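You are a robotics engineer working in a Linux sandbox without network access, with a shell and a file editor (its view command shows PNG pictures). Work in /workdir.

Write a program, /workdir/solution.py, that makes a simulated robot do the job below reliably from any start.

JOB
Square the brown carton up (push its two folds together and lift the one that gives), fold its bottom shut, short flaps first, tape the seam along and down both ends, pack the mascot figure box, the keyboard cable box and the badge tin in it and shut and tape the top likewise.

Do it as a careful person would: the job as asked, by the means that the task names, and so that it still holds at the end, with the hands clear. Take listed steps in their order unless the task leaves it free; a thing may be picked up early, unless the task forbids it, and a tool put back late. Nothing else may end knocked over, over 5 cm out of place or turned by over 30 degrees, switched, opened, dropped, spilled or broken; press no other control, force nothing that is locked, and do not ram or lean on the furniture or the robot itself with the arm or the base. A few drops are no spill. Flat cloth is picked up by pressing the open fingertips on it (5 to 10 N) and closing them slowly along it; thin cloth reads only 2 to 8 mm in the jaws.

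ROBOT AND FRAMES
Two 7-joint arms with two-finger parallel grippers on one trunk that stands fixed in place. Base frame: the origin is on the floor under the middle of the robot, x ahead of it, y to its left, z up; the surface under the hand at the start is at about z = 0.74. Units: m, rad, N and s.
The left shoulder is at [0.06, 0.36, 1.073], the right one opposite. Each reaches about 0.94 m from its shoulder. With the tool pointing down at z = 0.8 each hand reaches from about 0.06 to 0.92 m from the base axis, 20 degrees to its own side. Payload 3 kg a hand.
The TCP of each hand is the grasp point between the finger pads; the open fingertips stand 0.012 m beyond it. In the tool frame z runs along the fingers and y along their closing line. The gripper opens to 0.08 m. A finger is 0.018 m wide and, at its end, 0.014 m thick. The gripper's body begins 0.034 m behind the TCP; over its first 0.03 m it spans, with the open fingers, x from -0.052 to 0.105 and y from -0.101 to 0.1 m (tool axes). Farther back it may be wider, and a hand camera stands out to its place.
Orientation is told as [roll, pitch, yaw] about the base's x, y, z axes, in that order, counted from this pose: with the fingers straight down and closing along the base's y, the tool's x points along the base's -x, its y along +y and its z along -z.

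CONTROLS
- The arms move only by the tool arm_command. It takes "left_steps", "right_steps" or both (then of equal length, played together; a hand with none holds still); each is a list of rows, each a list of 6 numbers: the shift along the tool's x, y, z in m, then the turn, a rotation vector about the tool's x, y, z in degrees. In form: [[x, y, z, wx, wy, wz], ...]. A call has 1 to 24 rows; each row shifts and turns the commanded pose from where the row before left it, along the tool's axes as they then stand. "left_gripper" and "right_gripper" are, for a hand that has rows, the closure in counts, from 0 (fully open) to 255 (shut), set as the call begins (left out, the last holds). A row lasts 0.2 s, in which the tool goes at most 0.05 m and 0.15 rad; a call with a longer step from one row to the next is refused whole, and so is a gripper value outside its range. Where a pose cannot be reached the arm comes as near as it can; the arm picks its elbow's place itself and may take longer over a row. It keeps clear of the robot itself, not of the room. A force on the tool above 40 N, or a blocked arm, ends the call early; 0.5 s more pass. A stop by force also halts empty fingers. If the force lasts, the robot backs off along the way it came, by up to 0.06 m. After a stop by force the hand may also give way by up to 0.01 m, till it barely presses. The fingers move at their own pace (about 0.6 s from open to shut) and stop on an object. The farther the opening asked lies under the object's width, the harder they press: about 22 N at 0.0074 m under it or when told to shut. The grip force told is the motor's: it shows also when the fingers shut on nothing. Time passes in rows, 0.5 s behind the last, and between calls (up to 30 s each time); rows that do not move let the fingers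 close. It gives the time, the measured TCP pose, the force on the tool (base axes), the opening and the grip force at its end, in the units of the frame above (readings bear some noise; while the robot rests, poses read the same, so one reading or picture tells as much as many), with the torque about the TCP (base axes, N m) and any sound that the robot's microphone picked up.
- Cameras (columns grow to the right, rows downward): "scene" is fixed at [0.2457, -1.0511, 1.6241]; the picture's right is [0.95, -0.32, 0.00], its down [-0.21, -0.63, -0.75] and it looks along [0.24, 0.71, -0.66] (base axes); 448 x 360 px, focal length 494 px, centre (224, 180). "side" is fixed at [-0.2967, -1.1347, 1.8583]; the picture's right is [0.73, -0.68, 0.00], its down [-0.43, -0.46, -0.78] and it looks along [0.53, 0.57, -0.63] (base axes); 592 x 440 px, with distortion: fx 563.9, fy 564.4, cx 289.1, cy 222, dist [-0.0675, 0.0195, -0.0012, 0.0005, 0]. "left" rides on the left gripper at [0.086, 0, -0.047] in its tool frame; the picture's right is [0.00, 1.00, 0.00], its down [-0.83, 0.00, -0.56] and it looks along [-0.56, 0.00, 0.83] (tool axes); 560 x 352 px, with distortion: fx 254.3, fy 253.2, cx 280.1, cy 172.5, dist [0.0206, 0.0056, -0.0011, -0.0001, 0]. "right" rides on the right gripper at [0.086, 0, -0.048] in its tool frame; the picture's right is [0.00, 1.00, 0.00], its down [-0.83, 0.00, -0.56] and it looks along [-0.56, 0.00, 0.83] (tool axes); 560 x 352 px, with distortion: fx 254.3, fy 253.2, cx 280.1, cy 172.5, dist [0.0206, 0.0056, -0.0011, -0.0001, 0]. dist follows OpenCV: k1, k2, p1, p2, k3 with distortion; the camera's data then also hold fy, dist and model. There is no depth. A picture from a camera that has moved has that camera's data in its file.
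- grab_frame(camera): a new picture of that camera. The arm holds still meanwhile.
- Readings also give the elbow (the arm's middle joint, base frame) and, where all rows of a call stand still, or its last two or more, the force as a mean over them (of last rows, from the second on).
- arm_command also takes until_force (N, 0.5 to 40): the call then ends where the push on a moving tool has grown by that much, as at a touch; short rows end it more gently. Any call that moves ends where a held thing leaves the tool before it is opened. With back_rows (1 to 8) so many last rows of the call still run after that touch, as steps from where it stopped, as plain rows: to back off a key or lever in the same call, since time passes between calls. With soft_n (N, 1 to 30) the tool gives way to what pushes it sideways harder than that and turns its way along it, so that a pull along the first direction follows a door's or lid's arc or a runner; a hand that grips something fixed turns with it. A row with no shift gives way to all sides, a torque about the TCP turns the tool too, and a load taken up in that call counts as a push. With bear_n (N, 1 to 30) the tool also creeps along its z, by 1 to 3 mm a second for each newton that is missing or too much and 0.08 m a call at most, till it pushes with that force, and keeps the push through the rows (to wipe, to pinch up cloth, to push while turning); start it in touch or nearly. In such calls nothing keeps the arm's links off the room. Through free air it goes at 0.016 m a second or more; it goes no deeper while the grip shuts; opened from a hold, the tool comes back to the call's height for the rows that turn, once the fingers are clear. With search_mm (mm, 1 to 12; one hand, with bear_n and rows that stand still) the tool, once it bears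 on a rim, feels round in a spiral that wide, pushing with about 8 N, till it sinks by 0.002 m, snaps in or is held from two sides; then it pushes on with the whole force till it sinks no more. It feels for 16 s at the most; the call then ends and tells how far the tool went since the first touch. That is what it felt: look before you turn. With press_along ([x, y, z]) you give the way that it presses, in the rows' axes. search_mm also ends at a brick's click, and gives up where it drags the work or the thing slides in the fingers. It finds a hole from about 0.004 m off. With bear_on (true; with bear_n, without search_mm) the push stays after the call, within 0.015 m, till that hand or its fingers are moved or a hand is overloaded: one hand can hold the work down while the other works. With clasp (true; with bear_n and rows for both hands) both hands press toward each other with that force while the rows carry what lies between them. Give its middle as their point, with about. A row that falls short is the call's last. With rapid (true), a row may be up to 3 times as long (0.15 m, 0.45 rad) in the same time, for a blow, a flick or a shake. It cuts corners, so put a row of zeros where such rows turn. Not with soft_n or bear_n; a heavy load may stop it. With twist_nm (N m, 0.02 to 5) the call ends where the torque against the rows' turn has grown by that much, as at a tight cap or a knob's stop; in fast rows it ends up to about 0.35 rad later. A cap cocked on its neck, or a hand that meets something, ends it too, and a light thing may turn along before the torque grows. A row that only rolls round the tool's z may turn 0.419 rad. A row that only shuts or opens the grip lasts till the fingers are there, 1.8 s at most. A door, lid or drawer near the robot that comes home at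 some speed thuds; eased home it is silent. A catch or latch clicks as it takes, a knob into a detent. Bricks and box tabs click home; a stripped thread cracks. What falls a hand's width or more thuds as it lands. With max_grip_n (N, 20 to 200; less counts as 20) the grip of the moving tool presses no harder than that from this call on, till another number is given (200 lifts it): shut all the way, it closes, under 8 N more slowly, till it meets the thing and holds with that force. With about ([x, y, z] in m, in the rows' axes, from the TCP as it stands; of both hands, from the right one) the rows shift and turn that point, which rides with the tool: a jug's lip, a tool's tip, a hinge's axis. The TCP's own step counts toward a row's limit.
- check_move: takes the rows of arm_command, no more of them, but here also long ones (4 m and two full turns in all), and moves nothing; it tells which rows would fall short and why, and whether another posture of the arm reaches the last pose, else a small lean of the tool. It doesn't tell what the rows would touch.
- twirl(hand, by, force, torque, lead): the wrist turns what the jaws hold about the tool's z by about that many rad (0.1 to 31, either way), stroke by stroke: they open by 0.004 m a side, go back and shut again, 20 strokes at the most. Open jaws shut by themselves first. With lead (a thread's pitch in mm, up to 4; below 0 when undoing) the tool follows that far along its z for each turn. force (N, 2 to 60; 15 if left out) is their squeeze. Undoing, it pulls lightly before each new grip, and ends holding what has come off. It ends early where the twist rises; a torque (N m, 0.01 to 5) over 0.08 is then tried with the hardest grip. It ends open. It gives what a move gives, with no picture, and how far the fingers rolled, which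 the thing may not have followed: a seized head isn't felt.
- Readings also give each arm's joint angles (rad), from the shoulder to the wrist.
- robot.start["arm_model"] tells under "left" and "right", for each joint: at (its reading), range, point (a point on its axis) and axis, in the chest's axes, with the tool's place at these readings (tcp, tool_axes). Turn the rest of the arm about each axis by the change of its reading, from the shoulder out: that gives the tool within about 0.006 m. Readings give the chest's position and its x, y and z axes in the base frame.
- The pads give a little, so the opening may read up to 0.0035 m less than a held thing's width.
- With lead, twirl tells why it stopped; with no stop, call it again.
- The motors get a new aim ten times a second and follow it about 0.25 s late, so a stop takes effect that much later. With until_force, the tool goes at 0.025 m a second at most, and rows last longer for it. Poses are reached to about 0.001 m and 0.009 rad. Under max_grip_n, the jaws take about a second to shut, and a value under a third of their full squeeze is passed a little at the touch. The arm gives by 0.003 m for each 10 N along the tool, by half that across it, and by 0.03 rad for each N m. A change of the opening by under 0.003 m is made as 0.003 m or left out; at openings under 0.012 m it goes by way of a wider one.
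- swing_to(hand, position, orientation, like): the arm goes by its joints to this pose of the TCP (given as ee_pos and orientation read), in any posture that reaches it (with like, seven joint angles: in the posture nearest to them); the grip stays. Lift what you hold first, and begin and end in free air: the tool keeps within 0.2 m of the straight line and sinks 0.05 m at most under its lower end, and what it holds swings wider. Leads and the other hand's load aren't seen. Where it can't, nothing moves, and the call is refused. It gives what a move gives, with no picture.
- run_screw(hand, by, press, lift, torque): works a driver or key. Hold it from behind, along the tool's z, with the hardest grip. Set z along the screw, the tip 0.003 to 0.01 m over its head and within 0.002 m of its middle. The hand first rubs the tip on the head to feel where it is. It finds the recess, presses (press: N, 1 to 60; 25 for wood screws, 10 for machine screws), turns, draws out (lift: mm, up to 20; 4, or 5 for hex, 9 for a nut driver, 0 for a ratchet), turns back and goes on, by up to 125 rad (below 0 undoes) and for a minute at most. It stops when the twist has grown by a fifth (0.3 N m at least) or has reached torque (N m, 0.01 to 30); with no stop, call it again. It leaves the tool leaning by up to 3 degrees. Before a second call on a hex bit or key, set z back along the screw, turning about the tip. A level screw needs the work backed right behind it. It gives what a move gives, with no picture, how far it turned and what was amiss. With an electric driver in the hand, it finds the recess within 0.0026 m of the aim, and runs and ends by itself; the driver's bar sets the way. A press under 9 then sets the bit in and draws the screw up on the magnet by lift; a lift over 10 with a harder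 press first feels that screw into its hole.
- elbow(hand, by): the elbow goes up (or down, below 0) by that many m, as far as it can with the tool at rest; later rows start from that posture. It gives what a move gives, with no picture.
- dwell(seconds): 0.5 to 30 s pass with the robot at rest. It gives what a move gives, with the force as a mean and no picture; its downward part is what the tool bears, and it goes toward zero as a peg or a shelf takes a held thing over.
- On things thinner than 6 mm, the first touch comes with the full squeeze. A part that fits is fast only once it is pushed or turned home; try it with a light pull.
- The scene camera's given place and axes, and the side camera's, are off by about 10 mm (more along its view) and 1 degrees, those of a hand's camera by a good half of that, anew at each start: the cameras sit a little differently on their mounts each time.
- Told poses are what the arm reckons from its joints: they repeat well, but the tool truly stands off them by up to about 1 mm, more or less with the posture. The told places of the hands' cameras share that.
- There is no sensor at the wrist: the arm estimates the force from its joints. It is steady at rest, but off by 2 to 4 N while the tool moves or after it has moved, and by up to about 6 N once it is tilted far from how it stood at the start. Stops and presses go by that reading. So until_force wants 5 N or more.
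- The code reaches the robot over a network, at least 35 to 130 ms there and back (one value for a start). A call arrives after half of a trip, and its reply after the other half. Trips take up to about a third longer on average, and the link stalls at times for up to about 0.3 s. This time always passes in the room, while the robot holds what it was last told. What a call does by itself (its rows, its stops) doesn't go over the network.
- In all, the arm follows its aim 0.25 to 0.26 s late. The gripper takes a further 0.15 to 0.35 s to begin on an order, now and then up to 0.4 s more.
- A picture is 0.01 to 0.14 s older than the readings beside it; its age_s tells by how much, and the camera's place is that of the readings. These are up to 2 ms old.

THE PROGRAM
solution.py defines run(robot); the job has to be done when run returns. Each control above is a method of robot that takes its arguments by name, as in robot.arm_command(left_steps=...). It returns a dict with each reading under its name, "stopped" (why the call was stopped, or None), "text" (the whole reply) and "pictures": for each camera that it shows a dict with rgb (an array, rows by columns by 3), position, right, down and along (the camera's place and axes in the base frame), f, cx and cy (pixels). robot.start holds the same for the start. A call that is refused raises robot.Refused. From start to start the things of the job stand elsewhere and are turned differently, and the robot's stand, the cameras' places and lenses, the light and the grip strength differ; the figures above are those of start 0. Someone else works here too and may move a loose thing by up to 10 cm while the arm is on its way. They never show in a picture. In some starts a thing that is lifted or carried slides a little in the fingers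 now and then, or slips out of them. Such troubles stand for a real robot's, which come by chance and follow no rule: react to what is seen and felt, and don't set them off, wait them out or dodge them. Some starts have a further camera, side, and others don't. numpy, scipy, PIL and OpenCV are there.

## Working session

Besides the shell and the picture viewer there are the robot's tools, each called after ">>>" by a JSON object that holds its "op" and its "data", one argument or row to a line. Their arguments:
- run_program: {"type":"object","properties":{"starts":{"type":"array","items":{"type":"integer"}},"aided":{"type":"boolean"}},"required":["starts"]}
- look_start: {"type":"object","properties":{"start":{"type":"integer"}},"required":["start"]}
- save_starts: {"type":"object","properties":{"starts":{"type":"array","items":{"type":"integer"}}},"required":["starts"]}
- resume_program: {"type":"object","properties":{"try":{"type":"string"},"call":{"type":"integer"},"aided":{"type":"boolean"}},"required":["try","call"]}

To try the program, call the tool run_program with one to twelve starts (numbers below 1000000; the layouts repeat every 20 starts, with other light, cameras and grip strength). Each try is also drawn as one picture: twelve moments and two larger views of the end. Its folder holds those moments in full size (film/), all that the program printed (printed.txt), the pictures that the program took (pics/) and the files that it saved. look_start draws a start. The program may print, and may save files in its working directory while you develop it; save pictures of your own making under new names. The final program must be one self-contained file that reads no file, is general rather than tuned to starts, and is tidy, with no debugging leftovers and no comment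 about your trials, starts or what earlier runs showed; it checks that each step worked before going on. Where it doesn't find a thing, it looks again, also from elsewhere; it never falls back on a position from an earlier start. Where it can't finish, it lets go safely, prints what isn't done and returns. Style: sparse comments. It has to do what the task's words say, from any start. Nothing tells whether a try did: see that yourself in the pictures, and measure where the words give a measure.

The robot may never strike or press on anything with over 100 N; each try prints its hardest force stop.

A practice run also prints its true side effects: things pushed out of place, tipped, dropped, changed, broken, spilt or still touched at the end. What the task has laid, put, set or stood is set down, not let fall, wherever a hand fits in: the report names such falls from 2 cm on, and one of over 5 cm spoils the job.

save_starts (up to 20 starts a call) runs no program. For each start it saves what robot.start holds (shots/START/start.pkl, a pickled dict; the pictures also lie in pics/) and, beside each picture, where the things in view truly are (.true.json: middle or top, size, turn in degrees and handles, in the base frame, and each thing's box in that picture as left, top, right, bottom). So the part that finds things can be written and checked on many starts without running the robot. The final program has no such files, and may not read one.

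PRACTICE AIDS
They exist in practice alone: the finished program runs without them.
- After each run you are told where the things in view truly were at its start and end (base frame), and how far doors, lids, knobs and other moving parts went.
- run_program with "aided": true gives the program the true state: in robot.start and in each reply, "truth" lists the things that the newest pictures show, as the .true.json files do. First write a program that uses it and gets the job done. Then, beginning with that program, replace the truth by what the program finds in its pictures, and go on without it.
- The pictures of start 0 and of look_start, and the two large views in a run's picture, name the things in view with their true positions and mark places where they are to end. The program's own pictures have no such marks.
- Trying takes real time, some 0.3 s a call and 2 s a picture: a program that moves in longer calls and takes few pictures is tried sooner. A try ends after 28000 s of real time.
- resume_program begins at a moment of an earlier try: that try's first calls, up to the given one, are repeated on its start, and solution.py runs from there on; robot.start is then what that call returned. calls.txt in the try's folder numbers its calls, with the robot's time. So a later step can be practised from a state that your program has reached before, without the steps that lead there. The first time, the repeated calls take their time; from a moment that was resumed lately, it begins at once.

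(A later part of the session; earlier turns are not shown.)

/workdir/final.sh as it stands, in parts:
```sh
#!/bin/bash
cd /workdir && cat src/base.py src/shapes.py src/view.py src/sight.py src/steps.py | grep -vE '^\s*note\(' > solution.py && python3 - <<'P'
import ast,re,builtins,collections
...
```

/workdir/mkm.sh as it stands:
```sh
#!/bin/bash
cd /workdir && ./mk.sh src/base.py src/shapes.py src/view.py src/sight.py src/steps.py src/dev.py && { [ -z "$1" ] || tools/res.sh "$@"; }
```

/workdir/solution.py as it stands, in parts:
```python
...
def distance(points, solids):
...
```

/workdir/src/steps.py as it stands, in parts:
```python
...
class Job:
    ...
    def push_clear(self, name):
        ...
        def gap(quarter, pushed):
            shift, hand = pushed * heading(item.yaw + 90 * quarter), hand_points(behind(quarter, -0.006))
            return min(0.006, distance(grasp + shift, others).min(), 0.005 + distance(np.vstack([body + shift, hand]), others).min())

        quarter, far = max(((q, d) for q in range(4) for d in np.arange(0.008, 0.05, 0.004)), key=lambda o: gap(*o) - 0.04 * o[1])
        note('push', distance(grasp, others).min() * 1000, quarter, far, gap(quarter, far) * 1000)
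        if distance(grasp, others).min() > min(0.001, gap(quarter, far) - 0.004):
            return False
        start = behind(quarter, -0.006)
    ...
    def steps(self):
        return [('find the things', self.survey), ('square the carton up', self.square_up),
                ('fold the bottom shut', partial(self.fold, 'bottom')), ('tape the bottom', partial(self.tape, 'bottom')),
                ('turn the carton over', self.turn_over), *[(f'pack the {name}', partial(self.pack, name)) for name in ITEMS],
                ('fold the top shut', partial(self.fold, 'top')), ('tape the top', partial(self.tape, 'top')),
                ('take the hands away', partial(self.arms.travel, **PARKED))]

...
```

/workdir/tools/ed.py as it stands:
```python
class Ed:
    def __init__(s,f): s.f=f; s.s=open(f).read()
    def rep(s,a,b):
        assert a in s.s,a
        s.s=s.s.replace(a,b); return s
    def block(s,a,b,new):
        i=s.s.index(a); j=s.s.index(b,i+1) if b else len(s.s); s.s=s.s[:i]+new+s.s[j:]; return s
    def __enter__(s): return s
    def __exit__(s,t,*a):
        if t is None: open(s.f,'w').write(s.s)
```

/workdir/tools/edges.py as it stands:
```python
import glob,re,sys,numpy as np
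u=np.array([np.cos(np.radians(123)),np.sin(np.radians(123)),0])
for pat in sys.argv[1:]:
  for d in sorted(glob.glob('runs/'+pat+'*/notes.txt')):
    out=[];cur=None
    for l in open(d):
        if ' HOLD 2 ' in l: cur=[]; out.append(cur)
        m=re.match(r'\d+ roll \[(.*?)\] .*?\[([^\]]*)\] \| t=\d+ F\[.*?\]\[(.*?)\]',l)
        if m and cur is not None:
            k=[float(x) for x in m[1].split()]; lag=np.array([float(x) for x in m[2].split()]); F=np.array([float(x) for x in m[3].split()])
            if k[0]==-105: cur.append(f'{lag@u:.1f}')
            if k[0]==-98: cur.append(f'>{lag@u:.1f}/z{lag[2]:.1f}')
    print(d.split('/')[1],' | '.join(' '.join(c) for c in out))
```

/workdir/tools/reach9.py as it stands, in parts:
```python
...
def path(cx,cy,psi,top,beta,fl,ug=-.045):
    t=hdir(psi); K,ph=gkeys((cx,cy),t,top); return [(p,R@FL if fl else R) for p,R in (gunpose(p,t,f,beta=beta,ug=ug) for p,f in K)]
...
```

```bash
cd /workdir && cat src/base.py src/dev.py
```

```text
"""Squares a flat carton up, shuts and tapes its bottom, packs three things, shuts and tapes its top."""
from functools import partial

import cv2
import numpy as np
from scipy.optimize import least_squares
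from scipy.spatial.transform import Rotation

X, Y, Z = np.eye(3)
HANDS = ('left', 'right')
SIDE = {'left': 1, 'right': -1}
DOWN = np.diag([-1.0, 1.0, -1.0])
TIP = 0.012
OPEN, SHUT = 0, 255
SHOULDER = {h: np.array([0.06, 0.36 * s, 1.073]) for h, s in SIDE.items()}
TABLE, CLEAR = 0.74, 1.08
OWN_SIDE = {'left': np.array([0.42, 0.25, CLEAR]), 'right': np.array([0.46, -0.52, CLEAR])}


class Trouble(Exception):
    pass


def check(condition, otherwise):
    if not condition:
        raise Trouble(otherwise)


# ---------------------------------------------------------------- geometry

def vec(*values):
    return np.array(values, float)


def unit(v):
    return v / np.linalg.norm(v)


def cos(deg):
    return np.cos(np.radians(deg))


def sin(deg):
    return np.sin(np.radians(deg))


def rot(axis, deg):
    return Rotation.from_rotvec(unit(axis) * np.radians(deg)).as_matrix()


def heading(deg):
    return vec(cos(deg), sin(deg), 0)


def bearing(v):
    return np.degrees(np.arctan2(v[1], v[0]))


def wrap(deg, period=360):
    return (deg + period / 2) % period - period / 2


def frame(z, x=None, y=None):
    z = unit(z)
    x = unit(np.cross(y, z) if x is None else x - z * (x @ z))
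    return np.column_stack([x, np.cross(z, x), z])


def down(yaw=0):
    return rot(Z, yaw) @ DOWN


def lean(toward, deg, camera=1):
    """Tool pointing down, its wrist leaning `toward`; the camera on that side (1) or opposite (-1)."""
    return frame(-cos(deg) * Z - sin(deg) * toward, x=camera * (cos(deg) * toward - sin(deg) * Z))


def touching(point, normal, R):
    """Pose in which the fingertips' foremost edge lies on a surface."""
    return point - R @ vec(-0.009 * np.clip(8 * normal @ R[:, 0], -1, 1), 0, TIP), R


def shifted(pose, by):
    return pose[0] + by, pose[1]


def angle_between(a, b):
    return Rotation.from_matrix(a[1].T @ b[1]).magnitude()


def between(a, b, n):
    turn = Rotation.from_matrix(a[1].T @ b[1]).as_rotvec()
    return [(a[0] + (b[0] - a[0]) * k, a[1] @ Rotation.from_rotvec(turn * k).as_matrix())
            for k in np.arange(1, n + 1) / n]


def ramp(keys, steps):
    """Rows of numbers through the keys, no column changing by more than its step."""
    keys = np.array(keys, float)
    out = [keys[0]]
    for a, b in zip(keys, keys[1:]):
        n = max(1, int(np.ceil(np.max(np.abs(b - a) / steps))))
        out += [a + (b - a) * k / n for k in range(1, n + 1)]
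    return out


def counts(opening):
    return int(round(255 * (1 - opening / 0.08)))


# ---------------------------------------------------------------- the arms

class Arms:
    def __init__(self, robot):
        self.robot = robot
        self.now = robot.start
        self.heard = ''
        self.aim = {h: self.pose(h) for h in HANDS}

    def pose(self, hand):
        R = Rotation.from_euler('xyz', self.now[hand + '_orientation']).as_matrix() @ DOWN
        return vec(*self.now[hand + '_ee_pos']), R

    def force(self, hand):
        return vec(*self.now[hand + '_force'])

    def width(self, hand):
        return self.now[hand + '_width']

    def call(self, name, **args):
        try:
            reply = getattr(self.robot, name)(**args)
        except self.robot.Refused as refusal:
            raise Trouble(str(refusal)) from refusal
        if 'left_ee_pos' in reply:
            self.now = reply
        self.heard += str(reply.get('heard', ''))
        return reply

    def rows(self, start, poses):
        out = []
        for (p0, R0), (p1, R1) in zip([start] + poses, poses):
            turn = Rotation.from_matrix(R0.T @ R1).as_rotvec(degrees=True)
            out.append([float(v) for v in np.r_[R0.T @ (p1 - p0), turn]])
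        return out

    def move(self, step=0.045, grip=None, must=True, left=None, right=None, **options):
        """Takes the hands together through their poses; tells whether they got to the end."""
        goals = {h: g if isinstance(g, list) else [g] for h, g in zip(HANDS, (left, right)) if g is not None}
        paths = {h: [self.aim[h]] for h in goals}
        for k in range(max(map(len, goals.values()))):
            legs = {h: (paths[h][-1], g[min(k, len(g) - 1)]) for h, g in goals.items()}
            n = max(max(np.linalg.norm(b[0] - a[0]) / step, angle_between(a, b) / 0.14) for a, b in legs.values())
            for h, (a, b) in legs.items():
                paths[h] += between(a, b, max(1, int(np.ceil(n - 1e-6))))
        for i in range(1, len(next(iter(paths.values()))), 24):
            args = {h + '_steps': self.rows(p[i - 1], p[i:i + 24]) for h, p in paths.items()}
            args.update({h + '_gripper': g for h, g in (grip or {}).items()})
            reply = self.call('arm_command', **args, **options)
            why = reply['stopped'] or next((k for k in reply if 'out of reach' in k), None)
            for h, p in paths.items():
                self.aim[h] = self.pose(h) if why else p[i:i + 24][-1]
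            if why and must:
                raise Trouble(why)
            if why:
                return False
        return True

    def play(self, moments, step=0.045, **options):
        return self.move(step, **{h: [m[h] for m in moments] for h in moments[0]}, **options)

    def lag(self, hand):
        """How far what the hand touches keeps it from its aim."""
        return self.pose(hand)[0] - self.aim[hand][0]

    def rise(self, *hands):
        """Takes the hands up clear of everything: straight, or else slanting toward their own sides."""
        for share in (0, 0.15, 0.3):
            low = {h: (vec(*(p + share * (OWN_SIDE[h] - p))[:2], CLEAR), R)
                   for h, (p, R) in self.aim.items() if h in hands and p[2] < CLEAR - 0.001}
            if not low or self.move(must=False, **low):
                return True
        return False

    def grip(self, **args):
        closure = {h: args.pop(h) for h in HANDS if h in args}
        self.move(grip=closure, **{h: [self.aim[h]] * 2 for h in closure}, **args)

    def pressed_apart(self, direction):
        return abs((self.lag('left') - self.lag('right')) @ direction)

    def holds(self, hand, width):
        return 0.45 * width < self.width(hand) < width + 0.006

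    def swing(self, hand, pose, wrist=None, swivel=0):
        """Goes by the joints, so as to arrive with the elbow up and the wrist as asked or unwound."""
        toward = bearing(pose[0] - SHOULDER[hand])
        spin = wrap(SIDE[hand] * (bearing(-pose[1][:, 0]) - toward) + 45) - 45
        like = (swivel - SIDE[hand] * np.radians(toward), 0.2, -swivel, 2.2, *(wrist or (0, 0.9, np.radians(spin))))
        try:
            reply = self.call('swing_to', hand=hand, position=pose[0].tolist(), like=[float(v) for v in like],
                              orientation=Rotation.from_matrix(pose[1] @ DOWN).as_euler('xyz').tolist())
        except Trouble:
            note('REFUSED', hand)
            return self.move(**{hand: pose})
        self.aim[hand] = self.pose(hand) if reply['stopped'] else pose
        if reply['stopped']:
            raise Trouble(reply['stopped'])

    def travel(self, wrist=None, grip=None, **poses):
        """Up clear of everything, across and down to the poses."""
        check(self.rise(*poses), 'a hand does not get clear')
        for h in sorted(poses, key=lambda h: SIDE[h] * (self.aim[h][0] - poses[h][0])[1]):
            above = vec(*poses[h][0][:2], max(poses[h][0][2], CLEAR)), poses[h][1]
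            if np.linalg.norm(above[0] - self.aim[h][0]) > 0.04 or angle_between(above, self.aim[h]) > 0.2:
                self.swing(h, above, wrist)
        self.move(grip=grip, **poses)


# ================================================================ DEV ONLY
import json, pickle, base64, traceback
np.set_printoptions(precision=3, suppress=True, linewidth=170)
TRUTH, JOB = {}, []
_log, _rows, _notes, _looks = (open(f, 'w') for f in ('truth.jsonl', 'rows.jsonl', 'notes.txt', 'looks.jsonl'))
def _take(o, name='', n=0, w=0):
    tr = o.get('truth')
    if isinstance(tr, dict): tr = tr.get('things', tr)
    for t in tr or []: TRUTH[t['name']] = dict(t, k=n)
    if name == 'grab_frame': _log.write(json.dumps({'k': n, 'things': tr, 'w': w}) + '\n'); _log.flush()
_call = Arms.call
def _dev_call(self, name, **args):
    q0 = {h: list(self.now[h + '_joint angles']) for h in HANDS}; t0 = self.now['t']
    self.n = getattr(self, 'n', 0) + 1
    o = _call(self, name, **args); _take(o, name, self.n, self.width(args['camera']) if 'camera' in args else 0)
    if name in ('arm_command', 'swing_to'):
        _rows.write(json.dumps([self.n, name, args, q0, {h: list(o[h + '_joint angles']) for h in HANDS}, o['t'] - t0, [str(v) for k, v in o.items() if 'reach' in k]]) + '\n'); _rows.flush()
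        if any('reach' in k for k in o) or o['stopped'] and 'until_force' not in args: note('STOP', o['stopped'], [k + str(v) for k, v in o.items() if 'reach' in k])
        if any(k in str(o.get('heard', '')) for k in ('thud', 'crack')): note('HEARD', o['heard'])
    return o
Arms.call = _dev_call
def cart():
    s = ' '.join(f"{n[13:].replace(' flap','').replace(' bottom','B').replace(' top','T').replace(' wall','W')}={t['now']:.0f}" for n, t in sorted(TRUTH.items()) if 'now' in t and n.startswith('brown'))
    c = TRUTH.get('brown carton', {})
    return f"C{c.get('centre')} {c.get('yaw')} {c.get('tilt')} {s}" if c else ''
def note(tag, *a):
    A = JOB[0].arms
    f = lambda x: f'({x.x:.3f},{x.y:.3f},{x.yaw:.0f})' if isinstance(x, Place) else f'{x:.3f}' if isinstance(x, (float, np.floating)) else str(x.round(1)) if isinstance(x, np.ndarray) else str(x)
    if tag in ('SPOT', 'LATE') and TRUTH: a = a + (true_error(a[0] if tag == 'SPOT' else None, a[tag == 'SPOT']),)
    if tag == 'SPOT' and a[0] == 'tape gun' and TRUTH: t = TRUTH['red tape gun']; a = a + (getattr(a[1], 'rest', ''), getattr(a[1], 'share', ''), 'true', t['centre'], t['yaw'], t['tilt'])
    if tag == 'HOLD' and TRUTH: a = (a[0], a[1] and np.r_[a[1][0], a[1][1] * 1000], 'true', true_hold(A))
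    s = f"{getattr(A, 'n', 0)} {tag} " + ' '.join(map(f, a))
    _notes.write(f"{s} | t={A.now['t']:.0f} F{A.force('left').round()}{A.force('right').round()} {cart()} q" + ' '.join(str(vec(*A.now[h + '_joint angles']).round(1)) for h in HANDS) + '\n'); _notes.flush()
def true_box(up):
    c = TRUTH['brown carton']; a = heading(c['yaw']); n = np.cross(Z, a) * (1 if up == 'bottom' else -1)
    w = [TRUTH.get(f'brown carton {k} wall') for k in ('left', 'right', 'back')]
    al = max((x for x in w[:2] if x), key=lambda x: x['k'])['now']
    return Place(*(vec(*c['centre']) + 0.0767 * sin(al) * n + 0.075 * cos(al) * a)[:2], c['yaw'])
def true_error(what, p):
    try:
        up = getattr(p, 'up', None)
        if up in RIM: t = true_box(up)
        elif up == 'flat':
            t = max((TRUTH.get(n, {'k': -1}) for n in ('brown carton inside', 'brown carton')), key=lambda t: t['k'])
            t = Place(*t['top'][:2], t['yaw']).moved(.075, .045) if 'top' in t else Place(*t['centre'][:2], t['yaw']).moved(.075)
        else:
            t = min((TRUTH[n] for n in ('red tape gun', *ITEMS) if n in TRUTH), key=lambda t: np.hypot(t['centre'][0] - p.x, t['centre'][1] - p.y))
            t = Place(*t['centre'][:2], t['yaw'])
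        d = p.at() - t.at()
        return f'err {d @ p.u * 1000:.0f},{d @ p.v * 1000:.0f},{wrap(p.yaw - t.yaw, 180):.1f}'
    except Exception as e: return '?'
def true_hold(A):
    t = TRUTH['red tape gun']; p, R = A.pose('right'); H, R0 = on_handle(GUN_LEAN)
    c = R0 @ R.T @ (vec(*t['centre']) - p); want = vec(0, 0, .029) - H
    Q = Rotation.from_rotvec(np.cross(unit(want), unit(c))).as_rotvec(degrees=True)
    return vec(GUN_LEAN + Q[1], Q[2], (np.linalg.norm(want) - np.linalg.norm(c)) * 1000)
_spot, _moved = Job.spot, Job.moved_to
def _dump(kind, near, found, n0):
    P = lambda p: p and {k: np.asarray(v).tolist() for k, v in p.__dict__.items() if k not in ('u', 'v', 'spot')}
    _looks.write(json.dumps([kind, n0, JOB[0].arms.n, P(near), P(found)]) + '\n'); _looks.flush(); return found
def spot(self, what, near, *a): n0 = self.arms.n; return _dump(what, near, _spot(self, what, near, *a), n0)
def moved_to(self, near, *a): n0 = self.arms.n; return _dump('late', near, _moved(self, near, *a), n0)
Job.spot, Job.moved_to = spot, moved_to
def freeze(x):
    if isinstance(x, Place): return ('PLACE', dict(x.__dict__))
    if isinstance(x, dict): return {k: freeze(v) for k, v in x.items() if k not in ('arms', 'views')}
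    return type(x)(map(freeze, x)) if type(x) in (list, tuple) else x
def thaw(x):
    if type(x) is tuple and len(x) == 2 and isinstance(x[0], str) and x[0] == 'PLACE':
        p = Place(0, 0, 0); p.__dict__.update(x[1]); return p
    if isinstance(x, dict): return {k: thaw(v) for k, v in x.items()}
    return type(x)(map(thaw, x)) if type(x) in (list, tuple) else x
NAMES = 'survey square foldB tapeB flip masc keyb badg foldT tapeT park'.split()
def run(robot):
    J = Job(robot); JOB.append(J); A = J.arms; first, last = 0, len(NAMES)
    if 'RESUME' in globals():
        name, A.n, A.aim, job, truth = thaw(pickle.loads(base64.b64decode(RESUME)))
        J.__dict__.update(job); TRUTH.update(truth); first = NAMES.index(name)
        if 'AT' in globals(): A.n, A.aim = AT, {h: A.pose(h) for h in HANDS}; globals().update(J=J, A=A); exec(globals().get('AFTER', ''), globals())
    else: _take(robot.start); A.n = 0
    if globals().get('UNTIL'): last = NAMES.index(UNTIL) + 1
    for tag, (name, step) in list(zip(NAMES, J.steps()))[first:last]:
        pickle.dump(freeze((tag, A.n, A.aim, J.__dict__, TRUTH)), open(f'state_{tag}.pkl', 'wb')); note('====', tag)
        if not J.attempt(name, step): return print('NOT DONE', tag)
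    print('Done')
```

```bash
cd /workdir && ./mkm.sh 087_start114 masc masc && echo "AT = 341" >> solution.py && tail -c 200 solution.py | tail -3 | cut -c1-100; sed -n 325,350p runs/086_start114/calls.txt | cut -c1-160
```

```text
087_start114 call 312
/l41P3ztkXR7/il41P3ztkRz/oEGJN0vGqZV2UKEc/6+dsi0OVgUe/4vnbItDlYEc/57ZFocrAg2VljAlsaWVzX29wZW6URz++uF
UNTIL = 'masc'
AT = 341
325 538.0 s arm_command
326 539.5 s swing_to
327 541.8 s swing_to
328 543.0 s arm_command
329 543.1 s grab_frame
330 543.1 s grab_frame
331 544.9 s swing_to
332 545.7 s arm_command
333 547.6 s swing_to
334 548.6 s arm_command
335 548.7 s grab_frame
336 551.4 s arm_command
337 551.5 s grab_frame
338 553.5 s arm_command
339 555.1 s arm_command
340 557.1 s arm_command
341 558.8 s swing_to
342 559.9 s arm_command
343 560.0 s grab_frame
344 562.1 s arm_command
345 566.0 s arm_command
346 568.4 s arm_command
347 570.9 s arm_command
348 572.0 s swing_to
349 573.0 s arm_command
350 573.0 s grab_frame
```

>>> {"op": "resume_program", "data": {
  "try": "086_start114",
  "call": 341,
  "aided": true
}}

```text
start 114: the program ran to its end; ended at 619 s after 36 calls; force stops 0; side effects: none; picture: runs/095_start114/film.png
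truly, at the start (base frame, m): brown carton middle [0.549, -0.143, 0.742], turned -102.0 degrees; mascot figure box middle [0.664, 0.1, 0.767], turned -98.0 degrees; brown carton inside top [0.506, -0.134, 0.818], turned -102.0 degrees; keyboard cable box middle [0.571, 0.12, 0.762], turned -102.0 degrees; badge tin middle [0.478, 0.139, 0.761], turned -102.0 degrees; prize board middle [0.571, 0.12, 0.743], turned -102.0 degrees; brown carton back top flap middle [0.606, -0.308, 0.751], turned to 0.0 degrees (shut 90.0, open 0.0); brown carton right top flap middle [0.596, -0.337, 0.744], turned to -0.0 degrees (shut 90.0, open 0.0); brown carton back wall middle [0.519, -0.29, 0.751], turned to 178.0 degrees (shut 90.0, open 0.0); purple lead middle [0.705, 0.345, 0.743]; brown carton front top flap middle [0.636, -0.162, 0.742], turned to 0.0 degrees (shut 90.0, open 0.0); brown carton left top flap middle [0.639, -0.131, 0.748], turned to 0.0 degrees (shut 90.0, open 0.0); brown carton right wall middle [0.512, -0.32, 0.744], turned to 2.0 degrees (shut 90.0, open 0.0); brown carton left wall middle [0.556, -0.114, 0.748], turned to 2.0 degrees (shut 90.0, open 0.0); blue lead middle [0.784, 0.345, 0.743]; red tape gun middle [0.616, -0.475, 0.769], turned 7.0 degrees
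truly, at the end (base frame, m): brown carton middle [0.456, -0.147, 0.792], turned 91.0 degrees; mascot figure box middle [0.516, -0.169, 0.767], turned 1.0 degrees; brown carton inside top [0.533, -0.146, 0.748], turned 91.0 degrees; keyboard cable box middle [0.571, 0.12, 0.762], turned -102.0 degrees; badge tin middle [0.478, 0.139, 0.761], turned -102.0 degrees; brown carton right top flap middle [0.532, -0.039, 0.877], turned to 0.0 degrees (shut 90.0, open 0.0); brown carton left top flap middle [0.535, -0.253, 0.877], turned to 0.0 degrees (shut 90.0, open 0.0); brown carton front top flap middle [0.456, -0.147, 0.881], turned to 0.0 degrees (shut 90.0, open 0.0); brown carton back top flap middle [0.61, -0.145, 0.881], turned to -0.4 degrees (shut 90.0, open 0.0); brown carton right wall middle [0.532, -0.039, 0.792], turned to 89.9 degrees (shut 90.0, open 0.0); brown carton left wall middle [0.535, -0.253, 0.792], turned to 89.9 degrees (shut 90.0, open 0.0); brown carton back wall middle [0.61, -0.145, 0.792], turned to 90.1 degrees (shut 90.0, open 0.0); brown carton right bottom flap middle [0.532, -0.077, 0.746], turned to 89.9 degrees (shut 90.0, open 0.0); brown carton left bottom flap middle [0.534, -0.215, 0.746], turned to 89.9 degrees (shut 90.0, open 0.0); prize board middle [0.571, 0.12, 0.743], turned -102.0 degrees; brown carton front bottom flap middle [0.494, -0.146, 0.742], turned to 90.2 degrees (shut 90.0, open 0.0)
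truly, parts that move: brown carton back top flap turns from 90 (shut) to 0 (open) degrees: 0 at the start, -0.8 to 1.4 on the way, -0.4 at the end; brown carton right top flap turns from 90 (shut) to 0 (open) degrees: -0 at the start, -0 to -0 on the way, 0 at the end; brown carton back wall turns from 90 (shut) to 0 (open) degrees: 178 at the start, 45 to 178 on the way, 90.1 at the end; brown carton front top flap turns from 90 (shut) to 0 (open) degrees: 0 at the start, -2.1 to 1.4 on the way, 0 at the end; brown carton left top flap turns from 90 (shut) to 0 (open) degrees: 0 at the start, 0 to 0 on the way, 0 at the end; brown carton right wall turns from 90 (shut) to 0 (open) degrees: 2 at the start, 2 to 135 on the way, 89.9 at the end; brown carton left wall turns from 90 (shut) to 0 (open) degrees: 2 at the start, 2 to 135 on the way, 89.9 at the end; brown carton back bottom flap turns from 90 (shut) to 0 (open) degrees: 0 at the start, 0 to 90.3 on the way, 90.1 at the end
Done
```

```bash
cd /workdir && cut -c1-130 runs/095_start114/notes.txt; ls runs/095_start114/pics
```

```text
341 ==== masc | t=559 F[ 1. -2. -1.][0. 1. 0.] C[0.437, -0.165, 0.792] 87.0 90 backB=90 backT=0 backW=90 frontB=90 frontT=1 leftB=
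346 share top 0.879 [-0.5 -0.8  0.   0.4 -0.9] | t=564 F[ 0. -1.  1.][ 1.  0. -1.] C[0.455, -0.147, 0.792] 91.0 90 backB=90 backT=
346 SPOT carton (0.531,-0.146,91) err -0,1,-0.3 | t=564 F[ 0. -1.  1.][ 1.  0. -1.] C[0.455, -0.147, 0.792] 91.0 90 backB=90 backT
346 home (0.533,-0.145,91) 0.032 0.031 | t=564 F[ 0. -1.  1.][ 1.  0. -1.] C[0.455, -0.147, 0.792] 91.0 90 backB=90 backT=-0 backW
351 share purple 0.899 | t=570 F[-1.  2. -2.][1. 0. 2.] C[0.455, -0.147, 0.792] 91.0 90 backB=90 backT=-0 backW=90 frontB=90 front
351 share purple 0.890 | t=570 F[-1.  2. -2.][1. 0. 2.] C[0.455, -0.147, 0.792] 91.0 90 backB=90 backT=-0 backW=90 frontB=90 front
351 share purple 0.705 | t=570 F[-1.  2. -2.][1. 0. 2.] C[0.455, -0.147, 0.792] 91.0 90 backB=90 backT=-0 backW=90 frontB=90 front
351 share purple 0.708 | t=570 F[-1.  2. -2.][1. 0. 2.] C[0.455, -0.147, 0.792] 91.0 90 backB=90 backT=-0 backW=90 frontB=90 front
351 SPOT mascot figure box (0.633,0.098,83) err -1,1,-0.2 | t=570 F[-1.  2. -2.][1. 0. 2.] C[0.455, -0.147, 0.792] 91.0 90 backB=9
351 push -11.228 3 0.020 6.000 | t=570 F[-1.  2. -2.][1. 0. 2.] C[0.455, -0.147, 0.792] 91.0 90 backB=90 backT=-0 backW=90 frontB=
354 pushed [24.9 -3.2  1.3] | t=579 F[-1.  2. -0.][2. 1. 1.] C[0.455, -0.147, 0.792] 91.0 90 backB=90 backT=-0 backW=90 frontB=90 
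359 share purple 0.859 | t=586 F[-1.  1. -1.][1. 1. 1.] C[0.455, -0.147, 0.792] 91.0 90 backB=90 backT=-0 backW=90 frontB=90 front
359 share purple 0.861 | t=586 F[-1.  1. -1.][1. 1. 1.] C[0.455, -0.147, 0.792] 91.0 90 backB=90 backT=-0 backW=90 frontB=90 front
359 share purple 0.706 | t=586 F[-1.  1. -1.][1. 1. 1.] C[0.455, -0.147, 0.792] 91.0 90 backB=90 backT=-0 backW=90 frontB=90 front
359 share purple 0.704 | t=586 F[-1.  1. -1.][1. 1. 1.] C[0.455, -0.147, 0.792] 91.0 90 backB=90 backT=-0 backW=90 frontB=90 front
359 SPOT mascot figure box (0.651,0.095,82) err -2,1,-0.7 | t=586 F[-1.  1. -1.][1. 1. 1.] C[0.455, -0.147, 0.792] 91.0 90 backB=9
359 push 5.375 3 0.008 6.000 | t=586 F[-1.  1. -1.][1. 1. 1.] C[0.455, -0.147, 0.792] 91.0 90 backB=90 backT=-0 backW=90 frontB=90
361 share purple 0.859 | t=589 F[-0.  1. -1.][1. 1. 2.] C[0.455, -0.147, 0.792] 91.0 90 backB=90 backT=-0 backW=90 frontB=90 front
361 share purple 0.860 | t=589 F[-0.  1. -1.][1. 1. 2.] C[0.455, -0.147, 0.792] 91.0 90 backB=90 backT=-0 backW=90 frontB=90 front
361 share purple 0.415 | t=589 F[-0.  1. -1.][1. 1. 2.] C[0.455, -0.147, 0.792] 91.0 90 backB=90 backT=-0 backW=90 frontB=90 front
361 share purple 0.433 | t=589 F[-0.  1. -1.][1. 1. 2.] C[0.455, -0.147, 0.792] 91.0 90 backB=90 backT=-0 backW=90 frontB=90 front
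361 LATE (0.651,0.094,82) 0.002 err -3,0,-0.8 | t=589 F[-0.  1. -1.][1. 1. 2.] C[0.455, -0.147, 0.792] 91.0 90 backB=90 backT=-0 b
365 picked mascot figure box 0.051 | t=597 F[-1.  2. -3.][ 0. -1.  1.] C[0.455, -0.147, 0.792] 91.0 90 backB=90 backT=-0 backW=90 
366 share top 0.901 [ 0.5  0.6 -0.3 -0.2 -0.8] | t=597 F[-1.  2. -3.][ 0. -1.  1.] C[0.455, -0.147, 0.792] 91.0 90 backB=90 backT=
366 LATE (0.530,-0.144,90) 0.002 err 1,1,-0.7 | t=597 F[-1.  2. -3.][ 0. -1.  1.] C[0.455, -0.147, 0.792] 91.0 90 backB=90 backT=-
369 placed mascot figure box [-38.4 -13.   98.9] | t=609 F[-1.  1. -1.][-1.  2. -0.] C[0.456, -0.147, 0.792] 91.0 90 backB=90 back
377 share top 0.871 [-0.1 -0.6  0.   1.4 -1. ] | t=618 F[ 0.  1. -3.][ 1. -0.  1.] C[0.456, -0.147, 0.792] 91.0 90 backB=90 backT=
377 SPOT carton (0.531,-0.146,90) err -0,1,-0.5 | t=618 F[ 0.  1. -3.][ 1. -0.  1.] C[0.456, -0.147, 0.792] 91.0 90 backB=90 backT
377 inside purple 3958.699 | t=618 F[ 0.  1. -3.][ 1. -0.  1.] C[0.456, -0.147, 0.792] 91.0 90 backB=90 backT=-0 backW=90 frontB=9
377 inside purple 3958.699 | t=618 F[ 0.  1. -3.][ 1. -0.  1.] C[0.456, -0.147, 0.792] 91.0 90 backB=90 backT=-0 backW=90 frontB=9
391_left.json
391_left.png
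392_right.json
392_right.png
397_left.json
397_left.png
406_left.json
406_left.png
408_left.json
408_left.png
413_right.json
413_right.png
424_left.json
424_left.png
425_right.json
425_right.png
```

View /workdir/runs/095_start114/film.png

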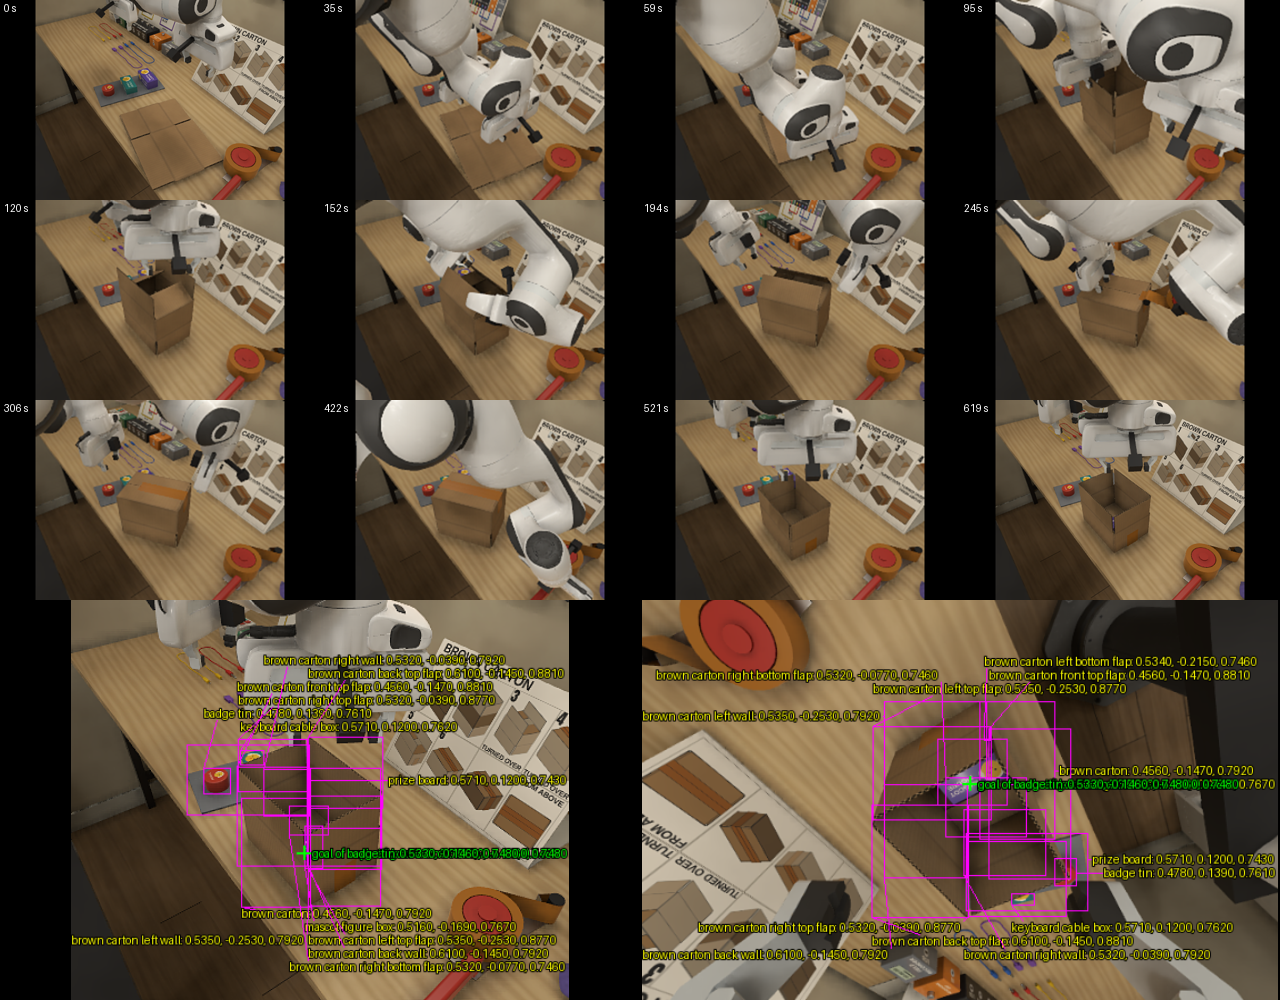

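```bash
cd /workdir && ./mkm.sh 087_start118 tapeB tapeB
```

```text
087_start118 call 114
```

>>> {"op": "resume_program", "data": {
  "try": "087_start118",
  "call": 114,
  "aided": true
}}

```text
start 118: the program ran to its end; ended at 455 s after 161 calls; force stops 0; side effects: none; picture: runs/096_start118/film.png
truly, at the start (base frame, m): brown carton middle [0.466, -0.07, 0.742], turned -83.0 degrees; mascot figure box middle [0.487, 0.127, 0.767], turned -170.0 degrees; brown carton inside top [0.421, -0.076, 0.818], turned -83.0 degrees; keyboard cable box middle [0.478, 0.221, 0.762], turned -174.0 degrees; badge tin middle [0.468, 0.315, 0.761], turned -174.0 degrees; brown carton back top flap middle [0.572, -0.208, 0.751], turned to 0.0 degrees (shut 90.0, open 0.0); brown carton back wall middle [0.484, -0.219, 0.751], turned to 178.0 degrees (shut 90.0, open 0.0); brown carton right wall middle [0.488, -0.249, 0.744], turned to 2.0 degrees (shut 90.0, open 0.0); red tape gun middle [0.529, -0.403, 0.769], turned 8.0 degrees; carton leaflet middle [0.83, -0.26, 0.873], turned -86.0 degrees; brown carton back bottom flap middle [0.396, -0.23, 0.751], turned to 0.0 degrees (shut 90.0, open 0.0); brown carton right bottom flap middle [0.404, -0.259, 0.744], turned to -0.0 degrees (shut 90.0, open 0.0); brown carton front top flap middle [0.554, -0.059, 0.742], turned to 0.0 degrees (shut 90.0, open 0.0); brown carton left top flap middle [0.546, -0.03, 0.748], turned to 0.0 degrees (shut 90.0, open 0.0); prize board middle [0.478, 0.221, 0.743], turned -174.0 degrees; brown carton left wall middle [0.462, -0.04, 0.748], turned to 2.0 degrees (shut 90.0, open 0.0)
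truly, at the end (base frame, m): brown carton middle [0.546, -0.053, 0.866], turned 123.0 degrees; mascot figure box middle [0.487, 0.127, 0.767], turned -170.0 degrees; brown carton inside top [0.482, -0.095, 0.911], turned 123.0 degrees; keyboard cable box middle [0.478, 0.221, 0.762], turned -174.0 degrees; badge tin middle [0.468, 0.315, 0.761], turned -174.0 degrees; brown carton right bottom flap middle [0.444, -0.038, 0.913], turned to 90.0 degrees (shut 90.0, open 0.0); brown carton left bottom flap middle [0.519, -0.153, 0.913], turned to 90.0 degrees (shut 90.0, open 0.0); brown carton back bottom flap middle [0.449, -0.116, 0.917], turned to 90.3 degrees (shut 90.0, open 0.0); brown carton right wall middle [0.423, -0.006, 0.866], turned to 89.9 degrees (shut 90.0, open 0.0); brown carton left wall middle [0.54, -0.185, 0.866], turned to 89.9 degrees (shut 90.0, open 0.0); brown carton front bottom flap middle [0.514, -0.074, 0.917], turned to 90.3 degrees (shut 90.0, open 0.0); brown carton back wall middle [0.417, -0.137, 0.866], turned to 90.1 degrees (shut 90.0, open 0.0); brown carton right top flap middle [0.423, -0.006, 0.782], turned to -0.0 degrees (shut 90.0, open 0.0); brown carton left top flap middle [0.54, -0.185, 0.782], turned to 0.0 degrees (shut 90.0, open 0.0); brown carton back top flap middle [0.417, -0.137, 0.778], turned to -0.4 degrees (shut 90.0, open 0.0); red tape gun middle [0.53, -0.401, 0.769], turned 8.0 degrees
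truly, parts that move: brown carton back top flap turns from 90 (shut) to 0 (open) degrees: 0 at the start, -0.8 to 1.6 on the way, -0.4 at the end; brown carton back wall turns from 90 (shut) to 0 (open) degrees: 178 at the start, 45 to 178 on the way, 90.1 at the end; brown carton right wall turns from 90 (shut) to 0 (open) degrees: 2 at the start, 2 to 135 on the way, 89.9 at the end; brown carton back bottom flap turns from 90 (shut) to 0 (open) degrees: 0 at the start, 0 to 90.3 on the way, 90.3 at the end; brown carton right bottom flap turns from 90 (shut) to 0 (open) degrees: -0 at the start, -0 to 124 on the way, 90 at the end; brown carton front top flap turns from 90 (shut) to 0 (open) degrees: 0 at the start, 0 to 1.3 on the way, 0.4 at the end; brown carton left top flap turns from 90 (shut) to 0 (open) degrees: 0 at the start, 0 to 0 on the way, 0 at the end; brown carton left wall turns from 90 (shut) to 0 (open) degrees: 2 at the start, 2 to 135 on the way, 89.9 at the end
Done
```

```bash
cd /workdir && python3 tools/edges.py 096; grep -E "roll|HOLD|TROUBLE" runs/096_start118/notes.txt | cut -d'|' -f1 | cut -c1-110; ./final.sh; awk 'length>128{print FILENAME": "FNR": "length}' solution.py
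```

```text
096_start118  | 
150 HOLD 0 [27.1  1.9 -0.  -0.1] true [26.7  2.8  0.5] 
154 HOLD 2 [26.9  1.1 -0.   0. ] true [26.5  2.8  0.3] 
155 roll [-137.  -48.  -48.]  [ 0.1  0.4 -0.5] 22.000 
156 roll [-114.  -30.  -48.] rip, rip [ 1.1 -3.1  0.2] 23.200 
157 roll [-114.    1.  -42.] rip, riprip [ 0.8 -2.8  0.6] 23.200 
158 roll [-105.     5.5  -22. ] rip, ripriprip [ 1.7 -4.2  3.5] 22.400 
159 roll [-105.     8.5  -22. ] rip, ripriprip [0.  0.  0.2] 22.000 
160 roll [-98.   4. -19.] rip, ripripriprip [-0.1  0.2  2.4] 22.000 
161 roll [-50.   4. -18.] rip, ripripripriprip [ 0.1 -0.6  1.7] 22.000 
163 roll [ 30.   4. -18.] rip, ripripripripriprip, rip [-0.2 -0.7  2. ] 22.000 
169 HOLD 0 [27.5  1.3 -0.  -0.1] true [27.1  2.1  0.3] 
236 HOLD 0 [26.6  1.2 -0.  -0.2] true [26.2  2.2  0.7] 
240 HOLD 2 [29.3  0.3 -0.   0. ] true [27.8  2.  -0. ] 
241 roll [-137.  -48.  -48.] snap [ 0.  -0.4 -0.1] 22.000 
242 roll [-114.  -30.  -48.] rip, rip [ 0.9 -3.3  0.8] 23.600 
243 roll [-114.    1.  -42.] rip, rip [ 1.  -3.   0.4] 23.600 
244 roll [-105.     5.5  -22. ] rip, riprip [ 1.4 -4.1  2.7] 23.900 
245 roll [-105.     8.5  -22. ] rip, ripriprip [-0.6 -0.3  0.5] 22.000 
246 roll [-98.   4. -19.] rip, ripripriprip [ 0.1 -0.9  1.9] 22.000 
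247 roll [-50.   4. -18.] rip, ripripripriprip [ 0.2 -0.5  1.8] 22.000 
249 roll [ 30.   4. -18.] rip, ripripripripriprip, rip [-0.3 -0.1  1.3] 22.000 
255 HOLD 0 [29.3 -0.  -0.  -0.1] true [28.1  2.4 -0.1] 
once only: ['run']
undefined: set()
1700 lines; longest 133
solution.py: 1586: 133
solution.py: 1588: 130
```

```bash
cd /workdir && python3 - <<'P'
import sys; sys.path.insert(0,'tools')
from ed import Ed
with Ed('src/steps.py') as e:
    e.rep("""            return min(0.006, distance(grasp + shift, others).min(), 0.005 + distance(np.vstack([body + shift, hand]), others).min())

        quarter, far = max(((q, d) for q in range(4) for d in np.arange(0.008, 0.05, 0.004)), key=lambda o: gap(*o) - 0.04 * o[1])
""","""            return min(0.006, distance(grasp + shift, others).min(),
                       0.005 + distance(np.vstack([body + shift, hand]), others).min())

        pushes = [(quarter, far) for quarter in range(4) for far in np.arange(0.008, 0.05, 0.004)]
        quarter, far = max(pushes, key=lambda push: gap(*push) - 0.04 * push[1])
""")
P
./final.sh && cp solution.py exp/final_v3.py; grep -n "truth\|note(\|pickle\|open(" solution.py
```

```text
once only: ['run']
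undefined: set()
1702 lines; longest 127
```

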